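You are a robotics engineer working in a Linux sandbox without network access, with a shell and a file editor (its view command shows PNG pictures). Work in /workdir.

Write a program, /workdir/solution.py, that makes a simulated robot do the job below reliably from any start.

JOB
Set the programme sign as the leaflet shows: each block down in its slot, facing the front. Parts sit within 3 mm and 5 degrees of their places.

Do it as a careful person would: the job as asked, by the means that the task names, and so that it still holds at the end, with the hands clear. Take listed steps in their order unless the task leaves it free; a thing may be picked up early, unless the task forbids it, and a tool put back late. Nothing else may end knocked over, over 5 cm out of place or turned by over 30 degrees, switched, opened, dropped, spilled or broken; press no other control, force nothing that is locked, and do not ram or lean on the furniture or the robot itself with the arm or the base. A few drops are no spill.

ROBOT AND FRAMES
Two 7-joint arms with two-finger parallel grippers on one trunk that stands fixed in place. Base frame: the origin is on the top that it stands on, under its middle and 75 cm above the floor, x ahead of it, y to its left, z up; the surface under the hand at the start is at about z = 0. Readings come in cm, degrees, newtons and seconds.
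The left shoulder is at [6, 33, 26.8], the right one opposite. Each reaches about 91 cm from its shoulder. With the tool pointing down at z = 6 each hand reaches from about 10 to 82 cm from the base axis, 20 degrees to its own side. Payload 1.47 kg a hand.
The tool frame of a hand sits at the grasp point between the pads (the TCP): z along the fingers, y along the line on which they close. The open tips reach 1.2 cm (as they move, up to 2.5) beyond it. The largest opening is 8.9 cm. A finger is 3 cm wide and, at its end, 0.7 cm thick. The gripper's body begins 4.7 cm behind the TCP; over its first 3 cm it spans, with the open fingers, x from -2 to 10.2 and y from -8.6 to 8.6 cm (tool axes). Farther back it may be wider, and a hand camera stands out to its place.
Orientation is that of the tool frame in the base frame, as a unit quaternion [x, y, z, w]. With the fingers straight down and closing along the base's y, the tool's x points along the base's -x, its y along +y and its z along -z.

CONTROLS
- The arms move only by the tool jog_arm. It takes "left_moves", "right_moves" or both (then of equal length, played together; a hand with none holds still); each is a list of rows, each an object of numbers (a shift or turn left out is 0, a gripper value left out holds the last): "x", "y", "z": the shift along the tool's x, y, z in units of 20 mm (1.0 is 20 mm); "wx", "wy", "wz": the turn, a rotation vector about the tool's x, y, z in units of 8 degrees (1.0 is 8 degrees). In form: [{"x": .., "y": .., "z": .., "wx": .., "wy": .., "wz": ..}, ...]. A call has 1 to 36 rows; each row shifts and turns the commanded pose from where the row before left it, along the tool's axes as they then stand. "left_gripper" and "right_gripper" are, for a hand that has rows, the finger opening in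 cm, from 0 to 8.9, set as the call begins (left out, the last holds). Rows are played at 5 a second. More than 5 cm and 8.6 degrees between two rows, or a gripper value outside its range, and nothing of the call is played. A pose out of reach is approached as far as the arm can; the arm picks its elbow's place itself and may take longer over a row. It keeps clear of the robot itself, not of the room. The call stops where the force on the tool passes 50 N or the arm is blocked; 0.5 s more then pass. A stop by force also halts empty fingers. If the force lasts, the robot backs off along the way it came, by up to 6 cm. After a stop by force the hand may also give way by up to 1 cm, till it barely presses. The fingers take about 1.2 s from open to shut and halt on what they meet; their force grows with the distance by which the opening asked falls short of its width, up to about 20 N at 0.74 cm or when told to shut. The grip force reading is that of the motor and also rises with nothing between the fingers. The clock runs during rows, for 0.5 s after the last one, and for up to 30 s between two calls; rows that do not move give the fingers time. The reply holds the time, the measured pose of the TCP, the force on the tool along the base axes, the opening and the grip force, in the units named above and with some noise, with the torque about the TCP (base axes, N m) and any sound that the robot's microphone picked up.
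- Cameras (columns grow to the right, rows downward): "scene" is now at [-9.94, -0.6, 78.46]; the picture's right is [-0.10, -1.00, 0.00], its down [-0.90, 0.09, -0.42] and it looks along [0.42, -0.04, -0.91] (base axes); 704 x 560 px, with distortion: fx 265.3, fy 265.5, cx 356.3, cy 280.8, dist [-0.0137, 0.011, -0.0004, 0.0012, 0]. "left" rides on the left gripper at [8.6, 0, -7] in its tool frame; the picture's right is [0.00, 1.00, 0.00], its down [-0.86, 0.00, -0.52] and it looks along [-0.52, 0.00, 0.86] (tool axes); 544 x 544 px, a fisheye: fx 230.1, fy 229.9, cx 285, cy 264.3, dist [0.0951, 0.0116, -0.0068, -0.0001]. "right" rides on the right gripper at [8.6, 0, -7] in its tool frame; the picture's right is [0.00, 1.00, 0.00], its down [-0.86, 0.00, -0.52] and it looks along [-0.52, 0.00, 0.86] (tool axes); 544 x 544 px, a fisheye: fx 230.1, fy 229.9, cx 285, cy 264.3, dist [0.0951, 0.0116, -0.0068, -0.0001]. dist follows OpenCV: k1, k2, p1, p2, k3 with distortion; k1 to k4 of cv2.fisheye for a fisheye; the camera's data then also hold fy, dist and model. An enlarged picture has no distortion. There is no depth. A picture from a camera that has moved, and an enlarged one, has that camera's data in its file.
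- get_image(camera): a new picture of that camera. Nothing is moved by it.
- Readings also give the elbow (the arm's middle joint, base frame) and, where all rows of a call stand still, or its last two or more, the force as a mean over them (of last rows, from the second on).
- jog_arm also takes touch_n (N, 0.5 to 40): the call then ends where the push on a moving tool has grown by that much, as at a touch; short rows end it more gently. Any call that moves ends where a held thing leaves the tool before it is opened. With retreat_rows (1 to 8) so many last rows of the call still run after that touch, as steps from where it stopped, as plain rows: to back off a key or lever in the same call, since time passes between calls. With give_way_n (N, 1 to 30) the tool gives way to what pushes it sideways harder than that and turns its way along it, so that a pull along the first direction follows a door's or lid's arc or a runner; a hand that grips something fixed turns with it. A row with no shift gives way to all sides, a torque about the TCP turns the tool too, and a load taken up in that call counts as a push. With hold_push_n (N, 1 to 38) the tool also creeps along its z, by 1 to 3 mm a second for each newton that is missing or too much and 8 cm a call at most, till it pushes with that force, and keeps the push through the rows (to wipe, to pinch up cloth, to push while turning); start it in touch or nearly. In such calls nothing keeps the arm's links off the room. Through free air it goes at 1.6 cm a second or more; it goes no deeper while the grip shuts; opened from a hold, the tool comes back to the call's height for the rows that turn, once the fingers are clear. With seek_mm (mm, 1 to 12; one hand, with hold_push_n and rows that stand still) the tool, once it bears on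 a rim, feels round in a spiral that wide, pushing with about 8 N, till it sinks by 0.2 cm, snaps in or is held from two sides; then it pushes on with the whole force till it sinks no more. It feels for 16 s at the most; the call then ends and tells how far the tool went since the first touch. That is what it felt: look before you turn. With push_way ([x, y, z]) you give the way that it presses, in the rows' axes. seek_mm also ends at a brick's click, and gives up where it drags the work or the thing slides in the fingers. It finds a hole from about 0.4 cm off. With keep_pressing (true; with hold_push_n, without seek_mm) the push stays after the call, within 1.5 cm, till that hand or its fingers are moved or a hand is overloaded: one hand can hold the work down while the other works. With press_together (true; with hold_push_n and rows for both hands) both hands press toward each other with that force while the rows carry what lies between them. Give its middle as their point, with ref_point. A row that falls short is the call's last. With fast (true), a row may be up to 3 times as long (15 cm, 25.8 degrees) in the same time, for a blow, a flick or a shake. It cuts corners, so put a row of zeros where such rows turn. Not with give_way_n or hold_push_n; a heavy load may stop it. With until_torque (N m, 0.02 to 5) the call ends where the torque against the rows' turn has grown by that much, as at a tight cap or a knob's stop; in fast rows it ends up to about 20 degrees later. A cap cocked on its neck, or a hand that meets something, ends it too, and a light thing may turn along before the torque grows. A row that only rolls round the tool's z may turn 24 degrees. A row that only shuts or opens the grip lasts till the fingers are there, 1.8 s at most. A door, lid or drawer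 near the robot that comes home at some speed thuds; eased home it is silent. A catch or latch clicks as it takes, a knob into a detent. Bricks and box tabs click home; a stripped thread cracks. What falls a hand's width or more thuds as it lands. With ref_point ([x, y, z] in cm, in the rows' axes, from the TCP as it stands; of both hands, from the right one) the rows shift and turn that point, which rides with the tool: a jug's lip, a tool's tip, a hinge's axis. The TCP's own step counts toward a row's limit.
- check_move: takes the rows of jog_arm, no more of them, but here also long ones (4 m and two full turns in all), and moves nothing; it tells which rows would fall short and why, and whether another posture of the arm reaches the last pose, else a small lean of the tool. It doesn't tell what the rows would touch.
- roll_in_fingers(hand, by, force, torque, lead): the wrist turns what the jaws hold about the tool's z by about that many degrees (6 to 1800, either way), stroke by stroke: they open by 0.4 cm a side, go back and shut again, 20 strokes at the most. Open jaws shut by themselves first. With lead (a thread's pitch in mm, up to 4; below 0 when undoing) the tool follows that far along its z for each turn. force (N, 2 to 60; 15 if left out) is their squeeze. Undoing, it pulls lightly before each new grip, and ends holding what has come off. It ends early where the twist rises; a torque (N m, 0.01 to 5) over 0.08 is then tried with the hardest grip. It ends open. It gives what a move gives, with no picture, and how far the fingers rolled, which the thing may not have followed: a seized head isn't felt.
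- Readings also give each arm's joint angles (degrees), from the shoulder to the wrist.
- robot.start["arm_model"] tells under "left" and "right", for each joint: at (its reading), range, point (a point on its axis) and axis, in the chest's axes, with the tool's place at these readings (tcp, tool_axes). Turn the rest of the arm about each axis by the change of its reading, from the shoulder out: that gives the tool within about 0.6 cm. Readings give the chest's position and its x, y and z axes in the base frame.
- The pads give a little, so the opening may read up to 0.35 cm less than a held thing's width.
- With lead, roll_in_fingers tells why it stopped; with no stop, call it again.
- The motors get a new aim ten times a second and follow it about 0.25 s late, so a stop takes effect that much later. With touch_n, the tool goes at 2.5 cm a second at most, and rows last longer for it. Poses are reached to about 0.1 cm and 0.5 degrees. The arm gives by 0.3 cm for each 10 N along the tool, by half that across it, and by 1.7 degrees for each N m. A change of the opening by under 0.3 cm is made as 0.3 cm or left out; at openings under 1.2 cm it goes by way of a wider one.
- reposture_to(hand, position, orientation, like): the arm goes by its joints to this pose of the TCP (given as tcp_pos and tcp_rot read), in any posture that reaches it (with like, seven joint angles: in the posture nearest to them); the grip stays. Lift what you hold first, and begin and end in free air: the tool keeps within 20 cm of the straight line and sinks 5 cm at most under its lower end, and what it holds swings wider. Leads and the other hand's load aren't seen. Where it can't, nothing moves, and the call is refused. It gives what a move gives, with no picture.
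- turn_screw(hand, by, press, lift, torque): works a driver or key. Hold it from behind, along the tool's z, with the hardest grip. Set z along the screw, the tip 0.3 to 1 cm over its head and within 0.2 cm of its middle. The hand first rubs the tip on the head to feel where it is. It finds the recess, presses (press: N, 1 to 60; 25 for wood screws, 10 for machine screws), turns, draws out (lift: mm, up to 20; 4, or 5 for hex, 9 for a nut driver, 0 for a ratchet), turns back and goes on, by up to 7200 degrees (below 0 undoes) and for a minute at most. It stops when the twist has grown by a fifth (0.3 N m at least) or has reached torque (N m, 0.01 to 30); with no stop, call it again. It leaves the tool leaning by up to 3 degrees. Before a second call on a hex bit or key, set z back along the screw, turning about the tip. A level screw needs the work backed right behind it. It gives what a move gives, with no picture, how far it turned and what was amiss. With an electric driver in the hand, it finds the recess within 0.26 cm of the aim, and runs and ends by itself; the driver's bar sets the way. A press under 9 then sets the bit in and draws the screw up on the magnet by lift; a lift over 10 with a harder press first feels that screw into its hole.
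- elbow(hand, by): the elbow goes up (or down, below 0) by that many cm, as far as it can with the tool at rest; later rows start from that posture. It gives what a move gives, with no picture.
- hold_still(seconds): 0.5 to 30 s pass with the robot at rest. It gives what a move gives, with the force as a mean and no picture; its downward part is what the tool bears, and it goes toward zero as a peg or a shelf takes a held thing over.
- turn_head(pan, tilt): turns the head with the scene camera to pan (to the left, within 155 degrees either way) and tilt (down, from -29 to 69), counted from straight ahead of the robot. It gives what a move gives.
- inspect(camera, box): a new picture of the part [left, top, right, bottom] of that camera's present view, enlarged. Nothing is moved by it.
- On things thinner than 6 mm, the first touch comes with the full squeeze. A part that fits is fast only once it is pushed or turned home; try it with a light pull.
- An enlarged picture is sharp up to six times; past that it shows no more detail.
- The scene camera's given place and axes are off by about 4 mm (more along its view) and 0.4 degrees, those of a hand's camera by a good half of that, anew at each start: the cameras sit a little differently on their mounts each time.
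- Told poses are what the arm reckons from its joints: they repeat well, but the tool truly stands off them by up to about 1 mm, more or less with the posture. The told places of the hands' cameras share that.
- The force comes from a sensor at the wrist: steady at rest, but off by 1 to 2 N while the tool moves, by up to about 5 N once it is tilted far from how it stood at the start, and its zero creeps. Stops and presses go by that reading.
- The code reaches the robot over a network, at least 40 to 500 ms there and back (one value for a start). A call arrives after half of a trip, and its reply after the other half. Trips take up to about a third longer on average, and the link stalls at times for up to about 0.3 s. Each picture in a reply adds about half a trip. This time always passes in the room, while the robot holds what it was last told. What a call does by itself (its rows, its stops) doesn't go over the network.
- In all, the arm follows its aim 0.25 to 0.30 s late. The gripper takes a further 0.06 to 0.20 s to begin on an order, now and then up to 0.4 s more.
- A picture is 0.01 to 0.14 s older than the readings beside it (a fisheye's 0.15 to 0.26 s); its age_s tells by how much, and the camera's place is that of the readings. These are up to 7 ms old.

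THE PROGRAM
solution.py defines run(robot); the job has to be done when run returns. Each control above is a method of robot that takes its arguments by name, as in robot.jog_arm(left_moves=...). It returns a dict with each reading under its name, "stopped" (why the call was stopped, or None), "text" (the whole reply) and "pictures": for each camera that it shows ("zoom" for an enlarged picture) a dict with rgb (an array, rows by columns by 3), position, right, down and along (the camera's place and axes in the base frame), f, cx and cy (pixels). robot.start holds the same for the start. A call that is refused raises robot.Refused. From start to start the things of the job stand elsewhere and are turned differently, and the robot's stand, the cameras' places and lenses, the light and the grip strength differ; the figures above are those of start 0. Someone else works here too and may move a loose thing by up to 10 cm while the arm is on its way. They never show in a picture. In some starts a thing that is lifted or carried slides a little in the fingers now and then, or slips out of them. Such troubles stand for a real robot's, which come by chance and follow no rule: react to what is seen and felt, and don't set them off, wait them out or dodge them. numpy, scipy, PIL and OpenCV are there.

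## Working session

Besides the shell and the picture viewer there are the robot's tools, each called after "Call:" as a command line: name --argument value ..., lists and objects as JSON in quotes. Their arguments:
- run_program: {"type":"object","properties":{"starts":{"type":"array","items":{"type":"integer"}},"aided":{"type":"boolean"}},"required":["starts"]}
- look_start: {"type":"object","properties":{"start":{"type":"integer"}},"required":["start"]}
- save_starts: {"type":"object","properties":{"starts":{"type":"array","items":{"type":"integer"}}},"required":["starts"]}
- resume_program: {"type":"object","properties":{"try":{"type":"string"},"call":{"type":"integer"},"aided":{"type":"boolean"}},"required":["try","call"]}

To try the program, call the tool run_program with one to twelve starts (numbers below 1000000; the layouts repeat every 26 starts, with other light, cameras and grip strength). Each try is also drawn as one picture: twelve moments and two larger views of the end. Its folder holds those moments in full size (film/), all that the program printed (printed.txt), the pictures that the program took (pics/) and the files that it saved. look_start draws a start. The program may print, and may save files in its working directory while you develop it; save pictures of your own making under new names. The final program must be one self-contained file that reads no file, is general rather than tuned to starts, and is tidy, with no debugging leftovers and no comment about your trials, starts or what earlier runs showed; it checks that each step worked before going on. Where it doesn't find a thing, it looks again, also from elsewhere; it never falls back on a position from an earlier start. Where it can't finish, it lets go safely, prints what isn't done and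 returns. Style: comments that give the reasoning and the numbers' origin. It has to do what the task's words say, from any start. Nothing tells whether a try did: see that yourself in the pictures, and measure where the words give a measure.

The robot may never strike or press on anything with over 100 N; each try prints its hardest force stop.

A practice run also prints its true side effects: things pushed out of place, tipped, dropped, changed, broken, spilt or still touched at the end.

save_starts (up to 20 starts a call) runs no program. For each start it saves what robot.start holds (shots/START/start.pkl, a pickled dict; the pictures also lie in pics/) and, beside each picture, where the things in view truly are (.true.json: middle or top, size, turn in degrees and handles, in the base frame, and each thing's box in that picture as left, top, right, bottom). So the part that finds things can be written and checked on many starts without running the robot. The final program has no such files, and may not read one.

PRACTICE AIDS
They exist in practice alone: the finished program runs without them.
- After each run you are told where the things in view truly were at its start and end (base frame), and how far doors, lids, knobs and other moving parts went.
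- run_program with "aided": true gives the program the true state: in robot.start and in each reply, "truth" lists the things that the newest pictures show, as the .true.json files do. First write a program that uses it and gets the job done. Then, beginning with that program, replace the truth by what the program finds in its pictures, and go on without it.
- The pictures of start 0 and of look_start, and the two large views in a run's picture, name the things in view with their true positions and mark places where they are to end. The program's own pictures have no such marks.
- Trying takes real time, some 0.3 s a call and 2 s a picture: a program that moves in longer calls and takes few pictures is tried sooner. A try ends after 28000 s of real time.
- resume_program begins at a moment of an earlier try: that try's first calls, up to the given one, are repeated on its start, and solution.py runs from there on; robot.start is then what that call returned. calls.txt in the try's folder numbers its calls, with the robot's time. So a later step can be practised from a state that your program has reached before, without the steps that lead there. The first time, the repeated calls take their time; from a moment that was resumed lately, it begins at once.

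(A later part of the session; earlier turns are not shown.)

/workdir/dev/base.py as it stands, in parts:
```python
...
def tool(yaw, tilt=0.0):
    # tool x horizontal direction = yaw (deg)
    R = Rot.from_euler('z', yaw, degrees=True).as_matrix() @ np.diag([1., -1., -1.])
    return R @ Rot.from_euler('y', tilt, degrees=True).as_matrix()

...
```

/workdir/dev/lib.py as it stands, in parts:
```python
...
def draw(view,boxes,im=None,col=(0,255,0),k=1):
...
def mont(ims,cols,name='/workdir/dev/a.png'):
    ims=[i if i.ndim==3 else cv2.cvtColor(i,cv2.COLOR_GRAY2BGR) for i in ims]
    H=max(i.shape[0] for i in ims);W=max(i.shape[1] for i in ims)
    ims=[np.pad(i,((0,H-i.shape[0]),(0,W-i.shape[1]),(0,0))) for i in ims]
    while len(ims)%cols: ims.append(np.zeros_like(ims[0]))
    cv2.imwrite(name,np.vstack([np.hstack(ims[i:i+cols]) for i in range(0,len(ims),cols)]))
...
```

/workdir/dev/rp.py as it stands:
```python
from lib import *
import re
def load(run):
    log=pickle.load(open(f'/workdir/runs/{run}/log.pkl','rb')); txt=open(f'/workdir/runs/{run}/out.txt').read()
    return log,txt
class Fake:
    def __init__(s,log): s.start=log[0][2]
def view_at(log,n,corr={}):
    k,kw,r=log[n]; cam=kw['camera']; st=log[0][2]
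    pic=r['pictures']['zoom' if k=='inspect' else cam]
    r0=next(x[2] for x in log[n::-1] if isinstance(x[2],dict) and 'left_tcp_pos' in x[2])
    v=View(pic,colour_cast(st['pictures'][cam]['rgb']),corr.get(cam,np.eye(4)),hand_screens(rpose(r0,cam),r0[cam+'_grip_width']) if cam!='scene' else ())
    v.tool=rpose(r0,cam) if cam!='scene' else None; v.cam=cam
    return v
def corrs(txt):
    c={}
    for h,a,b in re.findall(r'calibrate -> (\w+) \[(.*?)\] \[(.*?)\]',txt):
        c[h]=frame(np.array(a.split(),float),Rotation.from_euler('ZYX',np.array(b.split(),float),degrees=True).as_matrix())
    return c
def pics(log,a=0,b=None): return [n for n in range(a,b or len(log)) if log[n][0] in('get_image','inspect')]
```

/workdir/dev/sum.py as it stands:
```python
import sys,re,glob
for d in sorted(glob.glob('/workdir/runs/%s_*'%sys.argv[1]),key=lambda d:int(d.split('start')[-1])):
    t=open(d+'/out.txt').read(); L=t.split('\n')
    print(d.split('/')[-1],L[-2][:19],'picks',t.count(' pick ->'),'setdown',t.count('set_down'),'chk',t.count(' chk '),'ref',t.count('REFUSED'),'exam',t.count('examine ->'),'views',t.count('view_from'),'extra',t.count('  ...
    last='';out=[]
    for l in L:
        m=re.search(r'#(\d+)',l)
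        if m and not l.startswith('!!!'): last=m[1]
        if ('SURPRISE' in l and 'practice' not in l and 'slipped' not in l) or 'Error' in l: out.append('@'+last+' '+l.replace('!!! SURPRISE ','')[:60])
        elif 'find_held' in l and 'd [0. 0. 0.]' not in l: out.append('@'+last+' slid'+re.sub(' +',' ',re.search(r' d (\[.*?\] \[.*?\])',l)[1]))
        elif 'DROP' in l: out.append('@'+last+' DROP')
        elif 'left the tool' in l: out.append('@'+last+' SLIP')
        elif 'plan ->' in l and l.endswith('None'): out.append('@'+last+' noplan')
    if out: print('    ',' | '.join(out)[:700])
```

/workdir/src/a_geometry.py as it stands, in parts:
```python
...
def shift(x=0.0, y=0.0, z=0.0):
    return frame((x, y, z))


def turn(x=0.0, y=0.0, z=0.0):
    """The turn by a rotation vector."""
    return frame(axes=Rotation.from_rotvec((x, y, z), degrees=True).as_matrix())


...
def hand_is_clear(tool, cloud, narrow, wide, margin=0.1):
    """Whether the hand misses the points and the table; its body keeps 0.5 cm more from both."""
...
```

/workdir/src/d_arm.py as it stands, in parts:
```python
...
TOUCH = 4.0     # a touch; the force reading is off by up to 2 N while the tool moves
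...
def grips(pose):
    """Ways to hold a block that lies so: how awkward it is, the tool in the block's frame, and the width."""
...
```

```bash
cd /workdir && python3 dev/sum.py 016; cat > dev/show.py <<'E'
import sys,re
run,a,b=sys.argv[1],int(sys.argv[2]),int(sys.argv[3]); skip=sys.argv[4] if len(sys.argv)>4 else 'stand \[|feel|view_from|TOUCH| chk |SEEK|find_held|check_seated|examine [^-]'
n=0
for l in open(f'/workdir/runs/{run}/out.txt'):
    m=re.search(r'#(\d+)',l)
    if m and not l.startswith('!!!'): n=int(m[1])
    if a<=n<=b and not re.search(skip,l): print(re.sub(r' t\d+ ',' ',re.sub(r' +',' ',l.rstrip())).replace('[ ','[').replace(' ]',']').replace(' block','')[:230])
E
python3 dev/show.py 016_start23 0 9999 'stand \[|feel|view_from|TOUCH| chk |SEEK|find_held|check_seated|examine [^-]|pick ->|P q.*SLOT|calib' 2>/dev/null
```

```text
016_start3 calls 714 real 657  picks 26 setdown 5 chk 1 ref 0 exam 6 views 14 extra 0
     @111 DROP | @131 DROP | @176 DROP | @314 DROP | @541 the stand is not seen well enough
016_start4 calls 1374 real 120 picks 44 setdown 22 chk 0 ref 0 exam 25 views 50 extra 2
     @64 SLIP | @115 DROP | @188 DROP | @224 the fingers did not get down to the block | @261 the fingers did not get down to the block | @499 a block is not where it was | @545 DROP | @590 DROP | @768 slid[ 0.3 0. -0.21] [ 0. 11. 0.] | @810 slid[ 0.39 0. -0.33] [ 0. 13. 0.] | @951 SLIP | @977 noplan
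016_start15 calls 871 real 806  picks 31 setdown 11 chk 0 ref 0 exam 12 views 24 extra 1
     @59 DROP | @168 DROP | @203 DROP | @231 DROP | @390 a block is not where it was | @673 the stand is not seen well enough | @712 the stand is not seen well enough
016_start16 calls 1368 real 104 picks 50 setdown 30 chk 1 ref 0 exam 35 views 71 extra 1
     @63 DROP | @96 DROP | @272 DROP | @353 SLIP | @379 DROP | @452 the fingers did not get down to the block | @922 there is no place to set the block down | @922 there is no place to set the block down
016_start22 calls 634 real 573  picks 16 setdown 5 chk 14 ref 1 exam 12 views 35 extra 2
     @57 DROP | @83 noplan | @108 noplan | @119 DROP | @145 noplan | @162 the left hand did not get through (None) | @184 noplan | @216 noplan | @241 noplan | @252 DROP | @278 noplan | @305 noplan | @316 DROP | @354 noplan | @528 noplan | @548 noplan | @548 noplan | @548 noplan | @548 noplan | @548 noplan | @548 noplan | @548 noplan | @548 noplan | @584 noplan | @584 noplan | @584 noplan | @584 noplan | @584 noplan | @584 noplan | @584 noplan | @584 noplan | @584 noplan | @628 noplan | @628 noplan | @628 noplan | @628 noplan | @628 noplan | @628 noplan | @628 noplan | @628 noplan | @628 noplan
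016_start23 calls 858 real 734  picks 32 setdown 11 chk 3 ref 0 exam 11 views 24 extra 1
     @87 DROP | @210 DROP | @271 DROP | @306 DROP | @494 SLIP
#54 survey -> [23.03 -4.23 0.] [-4.8 0. 0.] filled 0 spots 23: L : K T S 0 ? T ? E 1 : 3 A A 1 ? 0 9 0
#54 survey -> [23.03 -4.23 0.] [-4.8 0. 0.] filled 0 spots 23: L : K T S 0 ? T ? E 1 : 3 A A 1 ? 0 9 0
 DROP left the tool row 6/23 [30.05 22.01 12.48] in stand frame [4.67 26.84 12.48]
!!! SURPRISE practice drop
#97 survey -> [23.03 -4.32 0.] [-5.1 0. 0.] filled 1 spots 24: _@[26.36 27.45 1.5] [9.7 -0. 90.]F q0.56 : L ? K S 0 T ? : 1 A 3 A 1 ? 0 9 0
#116 examine -> _@[26.04 27.3 2.04] [6. -26.5 90.3]F q0.93 | true letter e [26.1, 27.3, 2.0] yaw -174.0 tilt 90
#121 plan -> (0, 1) _@[26.04 27.3 2.04] [6. -26.5 90.3]F q0.93 ('right', 'w4.6', '[-0.52 2.42 0.] [-11.5 0. -90.]', '[14. -13.5 0.6] [0. 0. 90.]')
#132 set_down -> [14. -13.5 0.6] [0. 0. 90.]
#143 examine -> _@[13.98 -13.39 0.64] [-0.2 1. 89.9]F q0.97 | true letter e [14.1, -13.4, 0.6] yaw 180.0 tilt 90
#148 plan -> (0, 1) _@[13.98 -13.39 0.64] [-0.2 1. 89.9]F q0.97 ('left', 'w2.6', '[-0. 2.14 0.01] [90. 89.9 0.]', '[14. -13.5 0.6] [0. 0. 90.]')
#159 set_down -> [14. -13.5 0.6] [0. 0. 90.]
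#170 examine -> _@[13.94 -13.33 0.67] [-0.1 1. 89.9]F q0.97 | true letter e [14.0, -13.4, 0.6] yaw 180.0 tilt 90
#174 plan -> (0, 1) _@[13.94 -13.33 0.67] [-0.1 1. 89.9]F q0.97 ('right', 'w2.6', '[-0. 2.15 -0.45] [90. 89.9 0.]', '[16. 8.5 0.6] [0. 0. 90.]')
#185 set_down -> [16. 8.5 0.6] [0. 0. 90.]
#199 examine -> _@[15.99 8.46 0.55] [-0.3 0.8 89.8]F q0.94 | true letter e [16.1, 8.4, 0.6] yaw -180.0 tilt 90
#204 plan -> (0, 1) _@[15.99 8.46 0.55] [-0.3 0.8 89.8]F q0.94 ('left', 'w2.6', '[0. 2.14 0.01] [90. 89.8 -0.]', '[14. -13.5 0.6] [0. 0. 90.]')
 DROP left the tool row 14/18 [14.01 -13.54 7.86] in stand frame [-8.18 -9.98 7.86]
!!! SURPRISE practice drop
#221 survey -> [23.03 -4.32 0.] [-5.1 0. 0.] filled 1 spots 20: : L ? 0 K S T ? _@[16.62 -17.41 0.6] [6.1 0.1 90.1]F q0.67 1 A : 3 A ? 0 0 1 9
#230 examine -> _@[16.61 -17.3 0.61] [6.9 0.8 89.8]F q0.97 | true letter e [16.7, -17.3, 0.6] yaw -173.0 tilt 90
#235 plan -> (0, 1) _@[16.61 -17.3 0.61] [6.9 0.8 89.8]F q0.97 ('left', 'w2.6', '[-0. 2.14 0.01] [-90. -89.8 0.]', '[16.5 8. 0.6] [150. 0. 90.]')
#246 set_down -> [16.5 8. 0.6] [150. 0. 90.]
#257 examine -> _@[16.41 7.97 0.63] [150.2 -1.3 90.1]F q0.98 | true letter e [16.5, 8.0, 0.6] yaw -30.0 tilt 90
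#262 plan -> (0, 1) _@[16.41 7.97 0.63] [150.2 -1.3 90.1]F q0.98 ('right', 'w4.6', '[1.77 2.13 -0.] [118.7 0. 90.]', '[25. -16.5 1.3] [-90. -90. 0.]')
 #271 extra {'heard': 'thud'}
 DROP left the tool row 6/30 [14.77 8.84 18.91] in stand frame [-9.39 12.38 18.91]
!!! SURPRISE practice drop
#279 survey -> [23.03 -4.32 0.] [-5.1 0. 0.] filled 1 spots 23: L : ? S K 0 T ? _@[10.02 11.83 1.3] [146.2 89.9 137.6]F q0.67 1 A 3 : A 1 ? 0 9 0
#295 examine -> E@[10.03 11.9 1.3] [-96. -88.7 103.]F q0.83 | true letter e [10.0, 11.9, 1.3] yaw -152.0 tilt 90
#300 plan -> (0, 1) E@[10.03 11.9 1.3] [-96. -88.7 103.]F q0.83 ('left', 'w1.2', '[1.44 0. -0.01] [-180. 89.7 -180.]', '[16. -14. 1.3] [0. -90. 0.]')
 DROP left the tool row 12/20 [15.14 -11.02 14.53] in stand frame [-7.27 -7.37 14.53]
!!! SURPRISE practice drop
#317 survey -> [23.03 -4.32 0.] [-5.1 0. 0.] filled 1 spots 21: : L 0 ? K S T ? E@[18.03 -4.37 3.47] [83.6 0. -90.]F q0.87 3 A 1 : A ? 1 0 9 0
#326 examine -> E@[18.05 -4.35 3.43] [85.5 -0.1 -89.9]F q1.00 | true letter e [18.1, -4.4, 3.4] yaw 85.0 tilt 90
#330 plan -> (0, 1) E@[18.05 -4.35 3.43] [85.5 -0.1 -89.9]F q1.00 ('right', 'w4.6', '[-0.45 -2.15 -0.] [-179.9 0. -90.]', '[20. -16. 0.6] [120. 0. -90.]')
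#341 set_down -> [20. -16. 0.6] [120. 0. -90.]
#346 plan -> (0, 1) E@[20. -16. 0.6] [120. 0. -90.]F q1.00 ('right', 'w2.6', '[-0. -2.15 0.] [90. -90. 0.]', '[20. -16. 0.6] [0. 0. -90.]')
#357 set_down -> [20. -16. 0.6] [0. 0. -90.]
 #494 jog stopped in row 17 (right hand): the held thing left the tool; the commanded pose is now the measured one [36.74, -21.09, 12.42] [-1.3, 0.5, 0.1] 0.0 {}
!!! SURPRISE the slipped out of the fingers
#501 survey -> [23.02 -4.23 0.] [-4.8 0. 0.] filled 6 spots 19: L ? 0 S K T ? _@[40.25 -14.91 0.6] [159.7 -0.2 89.9]F q0.74 E@[19.99 -15.99 0.6] [-0.5 0.1 -90.]F q0.67 A 3 ? : 9
#510 examine -> _@[40.35 -14.95 0.65] [159. -1. 90.5]F q0.82
#514 plan -> (0, 9) _@[40.35 -14.95 0.65] [159. -1. 90.5]F q0.82 ('right', 'w4.6', '[0.04 2.13 0.] [-1. 0. -90.]', '[33.5 -16. 0.6] [30. 0. 90.]')
#525 set_down -> [33.5 -16. 0.6] [30. 0. 90.]
#536 examine -> _@[33.53 -16.02 0.65] [30.4 -0.1 90.1]F q0.95
#540 plan -> (0, 9) _@[33.53 -16.02 0.65] [30.4 -0.1 90.1]F q0.95 ('right', 'w2.6', '[-0. 2.2 2.16] [90. 30.1 0.]', '[33.5 -16. 2.3] [90. 0. 0.]')
#551 set_down -> [33.5 -16. 2.3] [90. 0. 0.]
#562 examine -> 0@[33.55 -15.95 2.34] [-89.7 -0.2 179.3]F q0.83
#566 plan -> (0, 9) 0@[33.55 -15.95 2.34] [-89.7 -0.2 179.3]F q0.83 ('right', 'w1.2', '[1.71 0. -3.41] [0. -30.2 180.]', '[38. 6.5 1.3] [150. -90. 0.]')
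#577 set_down -> [38. 6.5 1.3] [150. -90. 0.]
#582 plan -> (0, 9) 0@[38. 6.5 1.3] [150. -90. 0.]F q0.83 ('left', 'w1.2', '[1.45 0. -0.45] [0. 90. 0.]', '[33.5 -16. 1.3] [0. -90. 0.]')
#594 set_down -> [33.5 -16. 1.3] [0. -90. 0.]
#599 plan -> (0, 9) 0@[33.5 -16. 1.3] [0. -90. 0.]F q0.83 ('right', 'w1.2', '[1.87 0. 1.25] [180. -60. 0.]', '[33.5 -16. 2.3] [180. 0. 0.]')
#611 set_down -> [33.5 -16. 2.3] [180. 0. 0.]
#615 plan -> (0, 9) 0@[33.5 -16. 2.3] [180. 0. 0.]F q0.83 ('right', 'w1.2', '[0. 0. 2.2] [180. 0. 0.]', 'SLOT')
#858 survey -> [23.14 -4.17 0.] [-5.2 0. 0.] filled 16 spots 19: ? ? E@[20.01 -15.9 0.6] [-1. 0.1 -90.]F q0.69 ?
calls 858 real 734 truth [('stepped sign stand', [23.1, -4.2, 3.4], -5.0, 0)]
```

```bash
cd /workdir && python3 dev/show.py 016_start22 50 560 'stand \[|feel|view_from|TOUCH| chk |SEEK|find_held|check_seated|examine [^-]|pick ->|P q.*SLOT|calib|practice|survey|set_down' 2>/dev/null | awk '!/\(0, 0\).*None/ || !s++' | cut -c1-200
```

```text
 DROP left the tool row 8/15 [14.36 10.87 12.45] in stand frame [-12. -0.98 12.45]
#83 examine -> T@[11.67 19.61 1.06] [42. -22.8 -88.7]F q0.91 | true letter t [11.6, 19.6, 1.1] yaw 42.0 tilt 90
#83 plan -> (0, 0) T@[11.67 19.61 1.06] [42. -22.8 -88.7]F q0.91 None
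 DROP left the tool row 6/16 [15.86 -17.26 13.63] in stand frame [15.39 -7.6 13.63]
#145 examine -> T@[11.67 19.61 1.08] [42. -22.8 -89.1]F q0.95 | true letter t [11.6, 19.6, 1.1] yaw 42.0 tilt 90
#159 plan -> (0, 2) A@[17.04 -31.17 3.2] [-91.3 0. -0.]P q1.00 ('left', 'w1.2', '[-1.25 -0. 2.62] [180. 30. 0.]', '[27.5 15.5 2.3] [120. 0. 0.]')
 #162 extra {'left hand out of reach, approached as far as the arm can': "row 1 (row 1: the arm would meet the robot's body; short by 2.4 cm and 2.0 degrees)"}
!!! SURPRISE the left hand did not get through (None)
 #163 extra {'left hand out of reach, approached as far as the arm can': 'row 1 (row 1: the arm would meet the other arm; short by 1.5 cm and 0.0 degrees)'}
#184 examine -> T@[11.65 19.61 1.04] [42.2 -23.5 -89.3]F q0.88 | true letter t [11.6, 19.6, 1.1] yaw 42.0 tilt 90
#205 plan -> (0, 2) A@[17.04 -31.18 3.2] [-90.6 0.1 -0.]P q1.00 ('left', 'w2.6', '[0. 0.65 2.5] [90. 15. 0.]', '[27.5 15.5 2.3] [0. 0. 0.]')
#221 plan -> (0, 2) A@[27.5 15.5 2.3] [0. 0. 0.]F q1.00 ('left', 'w1.2', '[0. 0. 2.2] [0. 0. 0.]', 'SLOT')
 DROP left the tool row 3/15 [32.02 -25.41 12.55] in stand frame [27.95 5.62 12.55]
#278 examine -> T@[11.66 19.62 1.09] [42.2 -23.7 -89.3]F q0.89 | true letter t [11.6, 19.6, 1.1] yaw 42.0 tilt 90
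#289 examine -> 1@[37.09 -25.48 1.13] [-77.3 2.9 -101.9]F q0.86 | true number one [37.1, -25.4, 1.1] yaw -77.0 tilt 102
#294 plan -> (0, 5) 1@[37.09 -25.48 1.13] [-77.3 2.9 -101.9]F q0.86 ('left', 'w2.6', '[-0. -2.44 -0.51] [90. 78.1 180.]', '[12.5 -13. 0.6] [0. 0. -90.]')
#310 plan -> (0, 5) 1@[12.5 -13. 0.6] [0. 0. -90.]F q0.86 ('left', 'w2.6', '[0. -2.15 0.] [-90. 90. 0.]', '[12.5 -13. 0.6] [0. 0. -90.]')
 DROP left the tool row 10/17 [12.39 -13.16 10.7] in stand frame [10.6 -9.69 10.7]
#342 examine -> T@[11.65 19.61 1.13] [43.7 -26.8 -91.1]F q0.75 | true letter t [11.6, 19.6, 1.1] yaw 42.0 tilt 90
#354 examine -> 1@[12.58 -13.09 0.7] [2.4 -0.9 -90.]F q0.76 | true number one [12.5, -13.1, 0.6] yaw 2.0 tilt 90
#358 plan -> (0, 5) 1@[12.58 -13.09 0.7] [2.4 -0.9 -90.]F q0.76 ('left', 'w2.6', '[-0. -2.15 -0.] [90. 90. 180.]', '[33. 1.5 0.6] [0. 0. -90.]')
#374 plan -> (0, 5) 1@[33. 1.5 0.6] [0. 0. -90.]F q0.76 ('left', 'w2.6', '[0. -2.57 0.8] [90. -60. 0.]', '[33. 1.5 2.3] [180. 0. 0.]')
#391 plan -> (0, 5) 1@[33. 1.5 2.3] [180. 0. 0.]F q0.76 ('left', 'w1.2', '[0. 0. 2.2] [0. 0. 0.]', 'SLOT')
#441 plan -> (0, 7) :@[16.96 -36.86 3.2] [-89.6 0.1 -0.]P q1.00 ('right', 'w1.2', '[1.25 -0. 2.62] [180. -29.9 0.]', '[34. -4.5 2.3] [90. 0. 0.]')
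#457 plan -> (0, 7) :@[34. -4.5 2.3] [90. 0. 0.]F q1.00 ('right', 'w1.2', '[0. 0. 2.2] [180. 0. 0.]', 'SLOT')
#528 plan -> (1, 0) T@[11.65 19.61 1.13] [43.7 -26.8 -91.1]F q0.75 None
#548 examine -> _@[25.75 -15.92 1.23] [106.2 77.7 86.5]F q0.62 | true letter a [25.8, -16.2, 1.3] yaw -84.0 tilt 90
#548 plan -> (1, 1) _@[25.75 -15.92 1.23] [106.2 77.7 86.5]F q0.62 None
#548 plan -> (1, 2) _@[25.75 -15.92 1.23] [106.2 77.7 86.5]F q0.62 None
#548 plan -> (1, 3) _@[25.75 -15.92 1.23] [106.2 77.7 86.5]F q0.62 None
#548 plan -> (1, 4) _@[25.75 -15.92 1.23] [106.2 77.7 86.5]F q0.62 None
#548 plan -> (1, 6) _@[25.75 -15.92 1.23] [106.2 77.7 86.5]F q0.62 None
#548 plan -> (1, 7) _@[25.75 -15.92 1.23] [106.2 77.7 86.5]F q0.62 None
#548 plan -> (1, 8) _@[25.75 -15.92 1.23] [106.2 77.7 86.5]F q0.62 None
#548 plan -> (1, 9) _@[25.75 -15.92 1.23] [106.2 77.7 86.5]F q0.62 None
```

View /workdir/runs/016_start22/film.png

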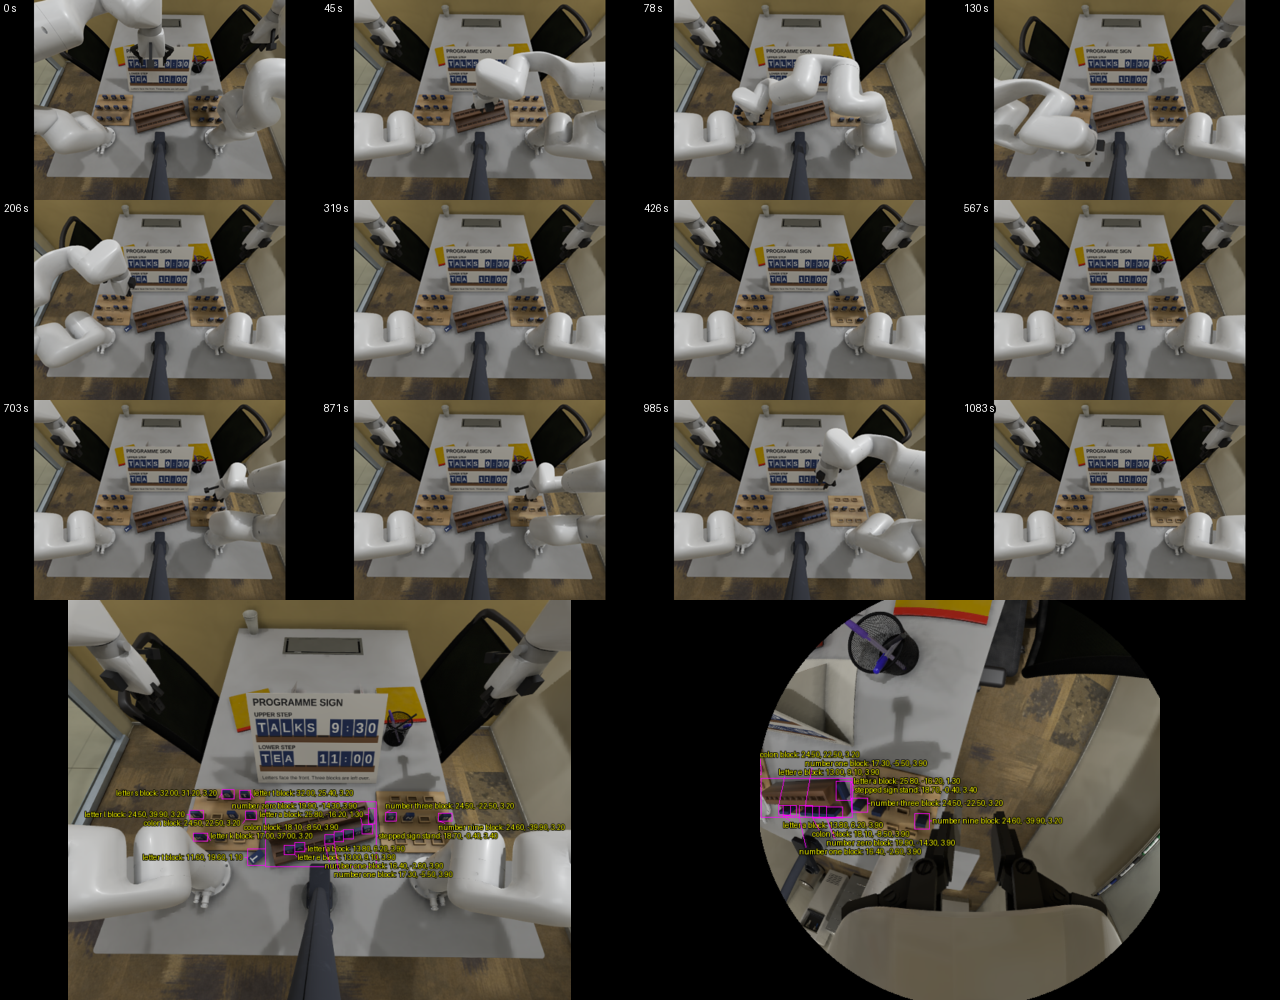

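```bash
cd /workdir && cat > dev/brief.py <<'E'
import sys,re,numpy as np
from scipy.spatial.transform import Rotation as R
run=sys.argv[1]; a,b=(int(x) for x in sys.argv[2:4]) if len(sys.argv)>2 else (0,9999)
def P(p,e):
    p=np.array(p.split(),float); M=R.from_euler('ZYX',np.array(e.split(),float),degrees=True).as_matrix(); i=abs(M[2]).argmax()
    k=[['side','side'],['FU','FD'],['DOWN','up']][i][int(M[2,i]>0)]; lean=np.degrees(np.arccos(min(1,abs(M[2,i]))))
    ax=M[:,0] if i==2 else M[:,2]
    return '%s(%.1f,%.1f,%.1f)%.0f%s'%(k,*p,np.degrees(np.arctan2(ax[1],ax[0])),'~%.0f'%lean if lean>5 else '')
V=r'\[([^\]]*)\] \[([^\]]*)\]'; n=0; out=[]
for l in open(f'/workdir/runs/{run}/out.txt'):
    m=re.search(r'#(\d+)',l)
    if m and not l.startswith('!!!'): n=int(m[1])
    if not a<=n<=b: continue
    m=re.search(r'(\S+)@'+V+r'([PF]) q([\d.]+)',l)
    if 'DROP' in l or 'left the tool' in l: out.append('\n%d %s'%(n,'DROP' if 'DROP' in l else 'SLIP'))
    elif 'SURPRISE' in l and 'practice' not in l and 'slipped' not in l: out.append('%d !%s'%(n,l[13:50].strip()))
    elif 'examine ->' in l:
        t=re.search(r'true (.*?) \[(.*?)\]',l); err=np.linalg.norm(np.array(t[2].split(','),float)-np.array(m[2].split(),float)) if t else 0
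        out.append('%d ex %s %s q%s%s%s'%(n,m[1],P(m[2],m[3]),m[5][1:] if m[5][0]=='0' else 1,' ERR%.1f'%err if err>.3 else '',' REMOVED' if 'REMOVED' in l else ''))
    elif 'plan ->' in l and not (m[4]=='P' and 'SLOT' in l):
        g=re.search(r"\('(\w)\w+', '(w[\d.]+)', '"+V+"', '(.*)'",l)
        if not g: s='%d NOPLAN %s'%(n,m[1])
        else:
            t=re.search(V,g[5]); s='%d %s %s%s>%s'%(n,m[1],g[1],g[2],P(t[1],t[2]) if t else 'SLOT')
        if s.split()[1:]!=(out[-1].split()[1:] if out else 0): out.append(s)
print(' | '.join(out))
E
for s in 3 4 15 16; do echo "== $s"; python3 dev/brief.py 016_start$s | cut -c1-1100; done
```

```text
== 3

111 DROP | 
131 DROP | 151 ex A side(33.8,-28.1,2.0)-79~18 q.97 | 155 A rw1.2>up(17.0,-2.5,2.3)-90 | 170 A rw1.2>SLOT | 
176 DROP | 197 ex A FU(20.6,-16.3,0.6)96 q.85 | 201 A rw2.6>FU(17.0,-2.0,0.6)90 | 219 A rw2.6>up(17.0,-2.0,2.3)180 | 236 A rw1.2>SLOT | 
314 DROP | 335 ex : up(29.0,-12.8,5.1)-80~24 q.96 | 339 : rw2.6>up(20.5,-17.5,2.3)0 | 355 : rw1.2>SLOT | 459 ex A up(20.8,-35.1,3.3)-90~19 q.78 | 463 A rw1.2>SLOT | 541 !the stand is not seen well enough | 567 ex S up(40.9,-0.5,2.4)89 q.75 | 571 S rw1.2>SLOT | 636 ex : up(20.4,-46.9,3.2)-91 q.95
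== 4

64 SLIP | 80 ex ? side(20.7,-0.3,3.8)105~28 q.96 | 
115 DROP | 135 ex _ FD(24.6,7.0,7.4)22 q1 | 146 ex ? side(20.6,-0.4,3.8)105~28 q.96 | 151 _ lw2.6>up(15.0,-8.5,2.3)120 | 173 ex E DOWN(15.1,-8.6,2.3)-62 q.92 | 179 E lw1.2>side(37.5,5.5,1.3)-90 | 
188 DROP | 205 ex ? side(20.6,-0.4,3.8)105~28 q.98 | 216 ex _ FD(40.2,12.4,0.6)-3 q.91 | 220 _ lw2.6>FD(15.0,-8.5,0.6)-90 | 224 !the fingers did not get down to the b | 240 ex ? side(20.6,-0.4,3.8)105~28 q.98 | 252 ex _ FD(40.2,12.4,0.7)-3 q.91 | 257 _ rw2.6>FD(12.5,13.0,0.6)-90 | 261 !the fingers did not get down to the b | 278 ex ? side(20.6,-0.4,3.8)105~28 q.97 | 289 ex _ FD(40.2,12.4,0.7)-3 q.88 | 293 _ lw2.6>FD(12.5,13.0,0.6)-60 | 315 ex _ FD(12.5,13.1,0.6)-60 q.80 | 320 _ rw2.6>FD(12.5,13.0,0.6)-90 | 342 ex _ FD(12.5,13.0,0.6)-90 q.89 | 348 _ rw2.6>FD(12.5,13.0,0.6)-90 | 370 ex _ FD(12.5,13.0,0.6)-90 q.88 | 376 _ rw2.6>FD(12.5,13.0,0.6)-90 | 398 ex _ FD(12.6,13.1,0.6)-90 q.92 | 404 _ rw2.6>FD(12.5,13.0,0.6)-90 | 429 ex _ FD(13.5,13.3,0.7)93 q.88 | 440 ex ? side(20.6,-0.4,3.8)105~29 q.98 | 444 _ rw2.6>FD(15.0,-8.5,0.6)-90 | 467 ex _ FD(15.1,-8.5,0.6)90 q.88 | 472 _ rw2.6>FD(15.0,-8.5,0.6)-90 | 495 ex _ FD(14.9,-8.4,0.5)-90 q.86 | 499 _ lw2.6>up(15.0,-8.5,2.3)-150 | 499 !a block is not where it was | 517 ex ? side(20.6,-0.4,3.8)105~28 q.98 | 
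545 DROP | 565 ex _ FD(19.9,-17.0,0.6)-95 q.96 | 575 ex T side(20.8,-0.8,4.1)-76 q1 | 581 _ lw4.6>FD(15.0,-6.5,0.6)-60 | 
590 DROP | 607 ex T side(20.8,-0.8,4.1)-77 q1 | 656 A rw1.2>SLOT | 943 T rw1.2>SLOT | 
951 SLIP | 967 ex T FU(22.3,-3.6,3.5)-17 q1 | 977 ex A up(15.1,-6.5,2.3)-2 q.83 | 977 NOPLAN T | 981 _ rw1.2>up(38.5,-3.5,2.3)0 | 995 T rw2.6>FU(33.0,11.0,0.6)150 | 1017 ex 1 up(38.5,-3.6,2.3)-1 q.92 | 1021 1 rw1.2>SLOT | 1046 T lw2.6>FU(33.0,11.0,0.6)150 | 1174 A rw1.2>SLOT
== 15

59 DROP | 80 ex _ FD(17.4,5.6,7.4)45 q.97 | 84 _ lw2.6>up(20.0,-13.5,2.3)90 | 106 ex T DOWN(20.0,-13.7,2.4)-90 q.98 | 112 T lw2.6>FD(20.0,-13.5,0.6)-0 | 129 T rw2.6>FD(17.0,14.5,0.6)-90 | 146 T lw2.6>FD(17.0,14.5,0.6)-90 | 
168 DROP | 188 ex T side(16.6,14.6,1.3)-89 q.95 | 194 T rw1.2>side(15.0,-13.0,1.3)0 | 
203 DROP | 220 ex T FU(10.3,-13.5,0.6)-58 q1 | 225 T lw2.6>FU(15.0,-9.0,0.6)90 | 
231 DROP | 252 ex _ FD(12.1,-9.0,0.7)83 q.93 | 256 _ rw2.6>FD(16.5,14.5,0.6)-90 | 278 ex _ FD(16.5,14.5,0.6)-90 q.97 | 284 _ rw2.6>FD(16.5,14.5,0.6)-90 | 306 ex _ FD(16.4,14.6,0.7)-90 q.97 | 312 _ rw2.6>FD(19.5,-13.5,0.6)-90 | 334 ex _ FD(19.5,-13.5,0.6)-90 q1 | 338 _ rw2.6>FD(19.5,-13.5,0.6)-90 | 360 ex _ FD(19.4,-13.4,0.6)-90 q1 | 364 _ rw2.6>FD(19.5,-13.5,0.6)-90 | 386 ex _ FD(19.4,-13.4,0.6)-90 q1 | 390 _ rw2.6>FD(19.5,-13.5,0.6)-90 | 390 !a block is not where it was | 673 !the stand is not seen well enough | 702 ex S up(32.0,4.9,2.3)61 q.90 | 706 S lw1.2>SLOT | 712 !the stand is not seen well enough | 739 ex S up(27.0,10.4,2.3)-1 q.90 | 743 S lw1.2>SLOT
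== 16

63 DROP | 82 ex T FU(44.0,33.3,0.6)-67 q.89 | 86 T lw4.6>FU(39.5,5.5,0.6)90 | 
96 DROP | 191 ex 1 up(33.3,-21.4,3.2)-96 q.97 | 195 1 rw1.2>SLOT | 
272 DROP | 341 ex _ FD(39.8,19.6,1.5)72 q.97 | 345 _ lw2.6>up(22.0,-12.0,2.3)90 | 
353 SLIP | 369 ex _ FD(38.4,6.9,0.6)-75 q.79 | 373 _ lw2.6>FD(27.0,-12.5,0.6)60 | 
379 DROP | 399 ex _ FD(32.3,-6.3,7.5)138 q1 | 405 _ rw2.6>up(37.5,7.0,2.3)30 | 427 ex T DOWN(37.4,7.0,2.4)-149 q.92 | 431 T lw2.6>FD(21.5,-12.5,0.6)-0 | 448 T rw4.6>FD(40.5,-14.5,0.6)60 | 452 !the fingers did not get down to the b | 469 ex _ FD(16.5,-10.4,0.7)3 q.95 | 473 _ rw4.6>FD(30.0,-13.0,0.6)150 | 496 ex _ FD(29.9,-12.9,0.6)-30 q.98 | 500 _ rw4.6>FD(30.0,-13.0,0.6)-30 | 522 ex _ FD(30.0,-12.9,0.6)-30 q.95 | 526 _ rw4.6>FD(30.0,-13.0,0.6)-30 | 548 ex _ FD(29.9,-12.9,0.6)-30 q.95 | 552 _ rw4.6>FD(30.0,-13.0,0.6)-30 | 574 ex _ FD(30.0,-13.0,0.6)-30 q.98 | 578 _ rw4.6>FD(30.0,-13.0,0.6)-30 | 600 ex _ FD(29.9,-13.0,0.6)-30 q.95 | 604 _ rw4.6>FD(30.0,-13.0,0.6)-30 | 626 ex _ FD(29.9,-13.0,0.6)-30 q.95 | 630 _ rw4.6>FD(30.0,-13.0,0.6)-30 | 652 ex _ FD(29.8,-13.0,0.6)-30 q.95 | 656 _ rw4.6>FD(30.0,-13.0,0.6)-30 | 678 ex _ FD(29.9,-13.0,0.6)-30 q.95 | 682 _ rw4.6>FD(30.0,-13.0,0.6)-30 | 704 ex _ FD(29.8,-13.0,0.6)-30 q.95 | 708 _ rw4.6>FD(30.0,-13.0,0.6)-30 | 730 ex _ FD(29.9,-13.0,0.6)-30 q.95 | 734 _ rw4.6>FD(30.0,-13.0,0.6)-30 | 756 ex _ FD(29.9,-13.0,0.6)-30 q.95 | 760 _ rw4.6>FD(30
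```

```bash
cd /workdir && python3 dev/show.py 016_start4 217 224 'XX' | cut -c1-220;  python3 dev/show.py 016_start4 257 261 'XX' | cut -c1-220; python3 dev/show.py 016_start4 293 299 'XX' | cut -c1-220; python3 dev/show.py 016_start16 448 452 'XX' | cut -c1-220; echo; python3 dev/show.py 016_start3 536 543 'XX' | cut -c1-200;  python3 dev/show.py 016_start15 668 677 'XX' | cut -c1-200; grep -h "   stand" runs/016_*/out.txt | sed 's/.*q//' | sort | uniq -c | head -12 | tr '\n' ' '
```

```text
#220 plan -> (0, 1) _@[40.22 12.4 0.62] [87.5 -1.1 89.2]F q0.91 ('left', 'w2.6', '[-0. 2.12 0.03] [90. 89.2 0.]', '[15. -8.5 0.6] [0. 0. 90.]')
 #224 jog TOUCH [40.23, 12.43, 3.24] [-0.5, 0.3, 0.8] 4.23 {}
#224 feel -> err [0.03 0.01 -0.51]
!!! SURPRISE the fingers did not get down to the
 stand [24.61 -4.66 0.02] [-75.4 0. -0.] q0.96
#257 plan -> (0, 1) _@[40.19 12.4 0.66] [87.4 -1.1 89.3]F q0.91 ('right', 'w2.6', '[-0. 2.12 0.03] [90. 89.3 -0.]', '[12.5 13. 0.6] [0. 0. 90.]')
 #261 jog TOUCH [40.3, 12.35, 3.22] [0.0, -0.2, 1.2] 4.23 {}
#261 feel -> err [-0.02 -0.01 -0.45]
!!! SURPRISE the fingers did not get down to the
 stand [24.62 -4.66 0.] [-75.4 0. -0.] q0.95
#293 plan -> (0, 1) _@[40.2 12.41 0.67] [87.2 -1.2 89.3]F q0.88 ('left', 'w2.6', '[0. 2.42 0.68] [90. 74.3 -0.]', '[12.5 13. 0.6] [30. 0. 90.]')
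 #297 jog TOUCH [40.87, 12.4, 3.13] [0.8, 0.5, 0.4] 4.23 {}
#297 feel -> err [0.07 0. -0.03]
#299 pick -> _@[40.28 12.47 0.66] [88.1 -1.2 89.3]F q0.88 w2.61 | true letter e [40.2, 12.5, 0.6] yaw 88.0 tilt 90
#448 plan -> (1, 0) T@[21.5 -12.5 0.6] [90. 0. 90.]F q0.92 ('right', 'w4.6', '[0. 2.15 0.] [0. 0. -90.]', '[40.5 -14.5 0.6] [150. 0. 90.]')
 #452 jog TOUCH [21.74, -12.53, 3.21] [0.1, -0.5, 2.1] 6.19 {}
#452 feel -> err [0.07 0.05 -0.47]
!!! SURPRISE the fingers did not get down to the
 stand [23.77 -0.71 -0.] [161.9 -0. 0.] q0.95

#539 feel -> err [0.1 0.06 0.03]
#541 pick -> S@[38.33 20.47 3.2] [-90.4 0.1 -0.]P q0.96 w1.21 | true letter s [38.3, 20.4, 3.2] yaw -91.0 tilt 0
 stand [29.3 -9.84 -0.04] [-83.3 0. -0.1] q0.78
 stand [29.32 -9.82 -0.02] [-83.2 -0.1 0.] q0.69
!!! SURPRISE the stand is not seen well enough
#671 feel -> err [-0.04 0.09 0.02]
#673 pick -> S@[37.84 29.78 3.2] [-85.4 0.1 -0.1]P q1.00 w1.20 | true letter s [37.9, 29.8, 3.2] yaw -86.0 tilt 0
 stand [24.45 -3.26 -0.03] [-29.8 0.1 -0.2] q0.78
 stand [24.41 -3.29 -0.09] [-29.7 -0.1 -0.2] q0.68
!!! SURPRISE the stand is not seen well enough
      1 0.67       1 0.68       1 0.69       1 0.71       1 0.72       1 0.73       3 0.78       1 0.79       1 0.80       2 0.81       1 0.82       1 0.83 /workdir/dev/show.py:2: SyntaxWarning: invalid escape sequence '\['
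  run,a,b=sys.argv[1],int(sys.argv[2]),int(sys.argv[3]); skip=sys.argv[4] if len(sys.argv)>4 else 'stand \[|feel|view_from|TOUCH| chk |SEEK|find_held|check_seated|examine [^-]'
/workdir/dev/show.py:2: SyntaxWarning: invalid escape sequence '\['
  run,a,b=sys.argv[1],int(sys.argv[2]),int(sys.argv[3]); skip=sys.argv[4] if len(sys.argv)>4 else 'stand \[|feel|view_from|TOUCH| chk |SEEK|find_held|check_seated|examine [^-]'
/workdir/dev/show.py:2: SyntaxWarning: invalid escape sequence '\['
  run,a,b=sys.argv[1],int(sys.argv[2]),int(sys.argv[3]); skip=sys.argv[4] if len(sys.argv)>4 else 'stand \[|feel|view_from|TOUCH| chk |SEEK|find_held|check_seated|examine [^-]'
/workdir/dev/show.py:2: SyntaxWarning: invalid escape sequence '\['
  run,a,b=sys.argv[1],int(sys.argv[2]),int(sys.argv[3]); skip=sys.argv[4] if len(sys.argv)>4 else 'stand \[|feel|view_from|TOUCH| chk |SEEK|find_held|check_seated|examine [^-]'
/workdir/dev/show.py:2: SyntaxWarning: invalid escape sequence '\['
  run,a,b=sys.argv[1],int(sys.argv[2]),int(sys.argv[3]); skip=sys.argv[4] if len(sys.argv)>4 else 'stand \[|feel|view_from|TOUCH| chk |SEEK|find_held|check_seated|examine [^-]'
/workdir/dev/show.py:2: SyntaxWarning: invalid escape sequence '\['
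  run,a,b=sys.argv[1],int(sys.argv[2]),int(sys.argv[3]); skip=sys.argv[4] if len(sys.argv)>4 else 'stand \[|feel|view_from|TOUCH| chk |SEEK|find_held|check_seated|examine [^-]'
```

```bash
cd /workdir/dev && sed -i "s/skip=sys.argv\[4\] if len(sys.argv)>4 else '/skip=sys.argv[4] if len(sys.argv)>4 else r'/" show.py && cat > q2.py <<'E'
from rp import *
ims=[]
for run,ns in (('016_start16',pics(load('016_start16')[0],448,453)),('016_start3',[543,545]),('016_start4',[222])):
    log,txt=load(run); c=corrs(txt)
    if run=='016_start3': ns=pics(log,542,548)[:2]
    for n in ns:
        v=view_at(log,n,c); print(run,n,log[n][0],v.tool[:3,3] if v.tool is not None else ''); ims.append(cv2.resize(draw(v,[]),(480,480)))
log,txt=load('016_start16')
for n in (445,450,452,455,458):
    r=log[n][2]
    if isinstance(r,dict) and r.get('truth'): print(n,[(t['name'],t['centre'],t['yaw'],t['tilt']) for t in r['truth'] if t['centre'][2]<1.5])
mont(ims,2)
E
python3 q2.py
```

```text
016_start16 450 inspect [ 21.43 -12.47   8.41]
016_start3 544 get_image [33.92 -7.83 15.95]
016_start3 546 get_image [33.94 -7.87 25.99]
016_start4 222 inspect [40.2  12.41  8.25]
445 [('letter t block', [21.7, -12.5, 0.6], 90.0, 90)]
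450 [('letter t block', [21.7, -12.5, 0.6], 90.0, 90)]
452 [('letter t block', [16.5, -10.4, 0.6], 93.0, 90)]
455 [('letter t block', [16.5, -10.4, 0.6], 93.0, 90)]
458 [('letter t block', [16.5, -10.4, 0.6], 93.0, 90)]
```

View /workdir/dev/a.png

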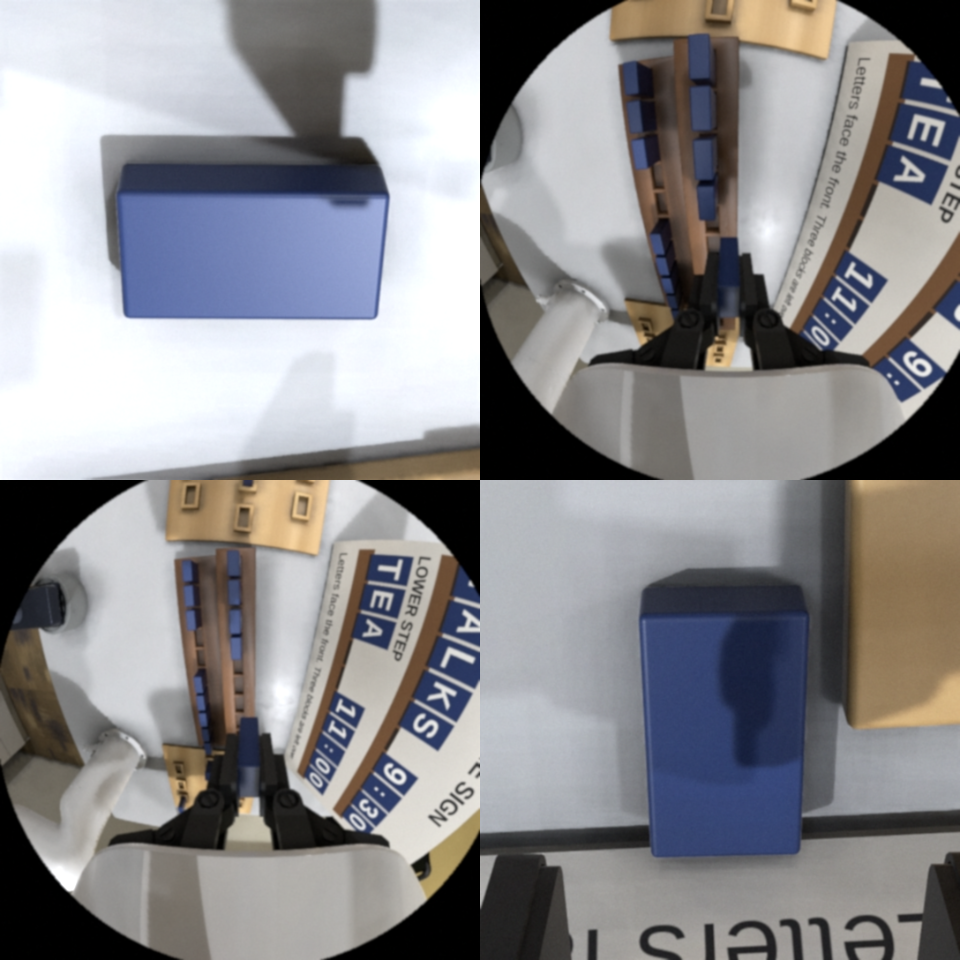

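```bash
cd /workdir && python3 dev/show.py 016_start22 66 84 'survey' | cut -c1-200; grep -h " chk " runs/016_start22/out.txt | cut -c1-170 | head -14
```

```text
#67 examine _@[11.75 19.71 1.3] [-168.6 90. 59.]F q0.70
#70 view_from -> [11.75 19.71 1.3] az 42 ('left', '[19.35 20.12 12.33] [77.7 -0.2 -180.]')
#76 view_from -> [11.75 19.71 1.3] az 222 ('right', '[3.97 19.39 12.43] [-102.4 0.1 -179.9]')
#82 view_from -> [11.75 19.71 1.3] az 132 ('left', '[-1.07 15.07 12.3] [87.2 -0.1 179.9]')
#83 examine -> T@[11.67 19.61 1.06] [42. -22.8 -88.7]F q0.91 | true letter t [11.6, 19.6, 1.1] yaw 42.0 tilt 90
#83 plan -> (0, 0) T@[11.67 19.61 1.06] [42. -22.8 -88.7]F q0.91 None
   #149 chk right: row 1, 2 (row 1: the arm would meet the robot's body; short by 3.1 cm and 8.0 degrees; no clear posture reaches the last pose from here)
   #151 chk right: row 2 (row 2: the arm would meet the robot's body; short by 4.1 cm and 0.0 degrees; no clear posture reaches the last pose from here)
   #154 chk left: row 1, 2 (row 1: the arm would meet the robot's body; short by 1.1 cm and 0.0 degrees; no clear posture reaches the last pose from here; it does with th
   #156 chk left: row 1, 2 (row 1: the arm would meet the other arm; short by 2.3 cm and 1.0 degrees; no clear posture reaches the last pose from here; it does with the t
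   #188 chk right: row 1, 2 (row 1: the arm would meet the robot's body; short by 3.1 cm and 8.0 degrees; no clear posture reaches the last pose from here)
   #190 chk right: row 2 (row 2: the arm would meet the robot's body; short by 4.9 cm and 0.0 degrees; no clear posture reaches the last pose from here)
   #193 chk left: row 1, 2 (row 1: the arm would meet the robot's body; short by 1.7 cm and 1.0 degrees; no clear posture reaches the last pose from here)
   #195 chk left: row 1, 2 (row 1: the arm would meet the robot's body; short by 1.7 cm and 1.0 degrees; no clear posture reaches the last pose from here)
   #196 chk left: row 2 (row 2: the arm would meet the robot's body; short by 0.9 cm and 0.0 degrees; no clear posture reaches the last pose from here)
   #199 chk right: row 1, 2 (row 1: the arm would meet the robot's body; short by 2.7 cm and 7.0 degrees; no clear posture reaches the last pose from here)
   #202 chk left: row 1, 2 (row 1: the arm would meet the robot's body; short by 1.3 cm and 1.0 degrees; no clear posture reaches the last pose from here)
   #335 chk right: row 2 (row 2: the arm would meet the other arm; short by 3.6 cm and 0.0 degrees; AP)
   #337 chk right: row 1, 2 (row 1: the arm would meet the robot's body; short by 21.1 cm and 0.0 degrees; AP)
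   #437 chk left: row 1, 2 (row 1: the arm would meet the other arm; short by 8.4 cm and 9.0 degrees; no clear posture reaches the last pose from here; it does with the t
```

```bash
cd /workdir/dev && cat > q3.py <<'E'
from lib import *
none=np.zeros((0,3))
for name,kind in (('FU',shift(z=.6)@turn(x=-90)),('side',shift(z=1.3)@turn(y=90))):
    out=[]
    for c,g,w in sorted(grips(kind),key=lambda g:g[0]):
        if hand_is_clear(kind@g,none,w,w+1.6) and hand_is_clear(shift(z=2.3)@g,none,w,w+1):
            t=kind@g; out.append('%.1f w%.1f tilt%.0f/%.0f tcp%s'%(c,w,np.degrees(np.arccos(-t[2,2])),np.degrees(np.arccos(-g[2,2])),g[:3,3]))
    print(name,len(out),out[:14])
E
python3 q3.py
```

```text
FU 12 ['4.0 w2.6 tilt15/75 tcp[ 0.   -2.45  0.65]', '4.9 w2.6 tilt15/75 tcp[ 0.   -2.45  1.1 ]', '5.8 w2.6 tilt15/75 tcp[ 0.   -2.45  1.55]', '5.9 w2.6 tilt30/60 tcp[ 0.   -2.57  0.8 ]', '5.9 w2.6 tilt30/60 tcp[ 0.   -2.57  1.25]', '6.8 w2.6 tilt30/60 tcp[ 0.   -2.57  1.7 ]', '6.9 w2.6 tilt15/75 tcp[ 0.   -2.45  2.15]', '7.8 w2.6 tilt30/60 tcp[ 0.   -2.57  2.15]', '8.1 w2.6 tilt60/30 tcp[ 0.   -2.2   1.27]', '8.1 w2.6 tilt60/30 tcp[ 0.   -2.2   2.17]', '8.1 w2.6 tilt60/30 tcp[ 0.   -2.2   1.72]', '9.0 w2.6 tilt60/30 tcp[ 0.   -2.2   2.62]']
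side 36 ['1.5 w1.2 tilt15/75 tcp[-1.75  0.    0.65]', '1.6 w1.2 tilt15/75 tcp[-2.55  0.    0.65]', '2.4 w1.2 tilt15/75 tcp[-1.75  0.    1.1 ]', '2.5 w1.2 tilt15/75 tcp[-3.35  0.    0.65]', '2.5 w1.2 tilt15/75 tcp[-2.55  0.    1.1 ]', '2.8 w1.2 tilt30/60 tcp[-1.87  0.    1.25]', '2.9 w1.2 tilt30/60 tcp[-1.87  0.    0.8 ]', '3.0 w1.2 tilt30/60 tcp[-2.67  0.    1.25]', '3.1 w1.2 tilt30/60 tcp[-2.67  0.    0.8 ]', '3.1 w1.2 tilt15/75 tcp[-1.75  0.    1.55]', '3.3 w1.2 tilt15/75 tcp[-2.55  0.    1.55]', '3.4 w1.2 tilt15/75 tcp[-3.35  0.    1.1 ]', '3.6 w1.2 tilt30/60 tcp[-1.87  0.    1.7 ]', '3.9 w1.2 tilt30/60 tcp[-2.67  0.    1.7 ]']
```

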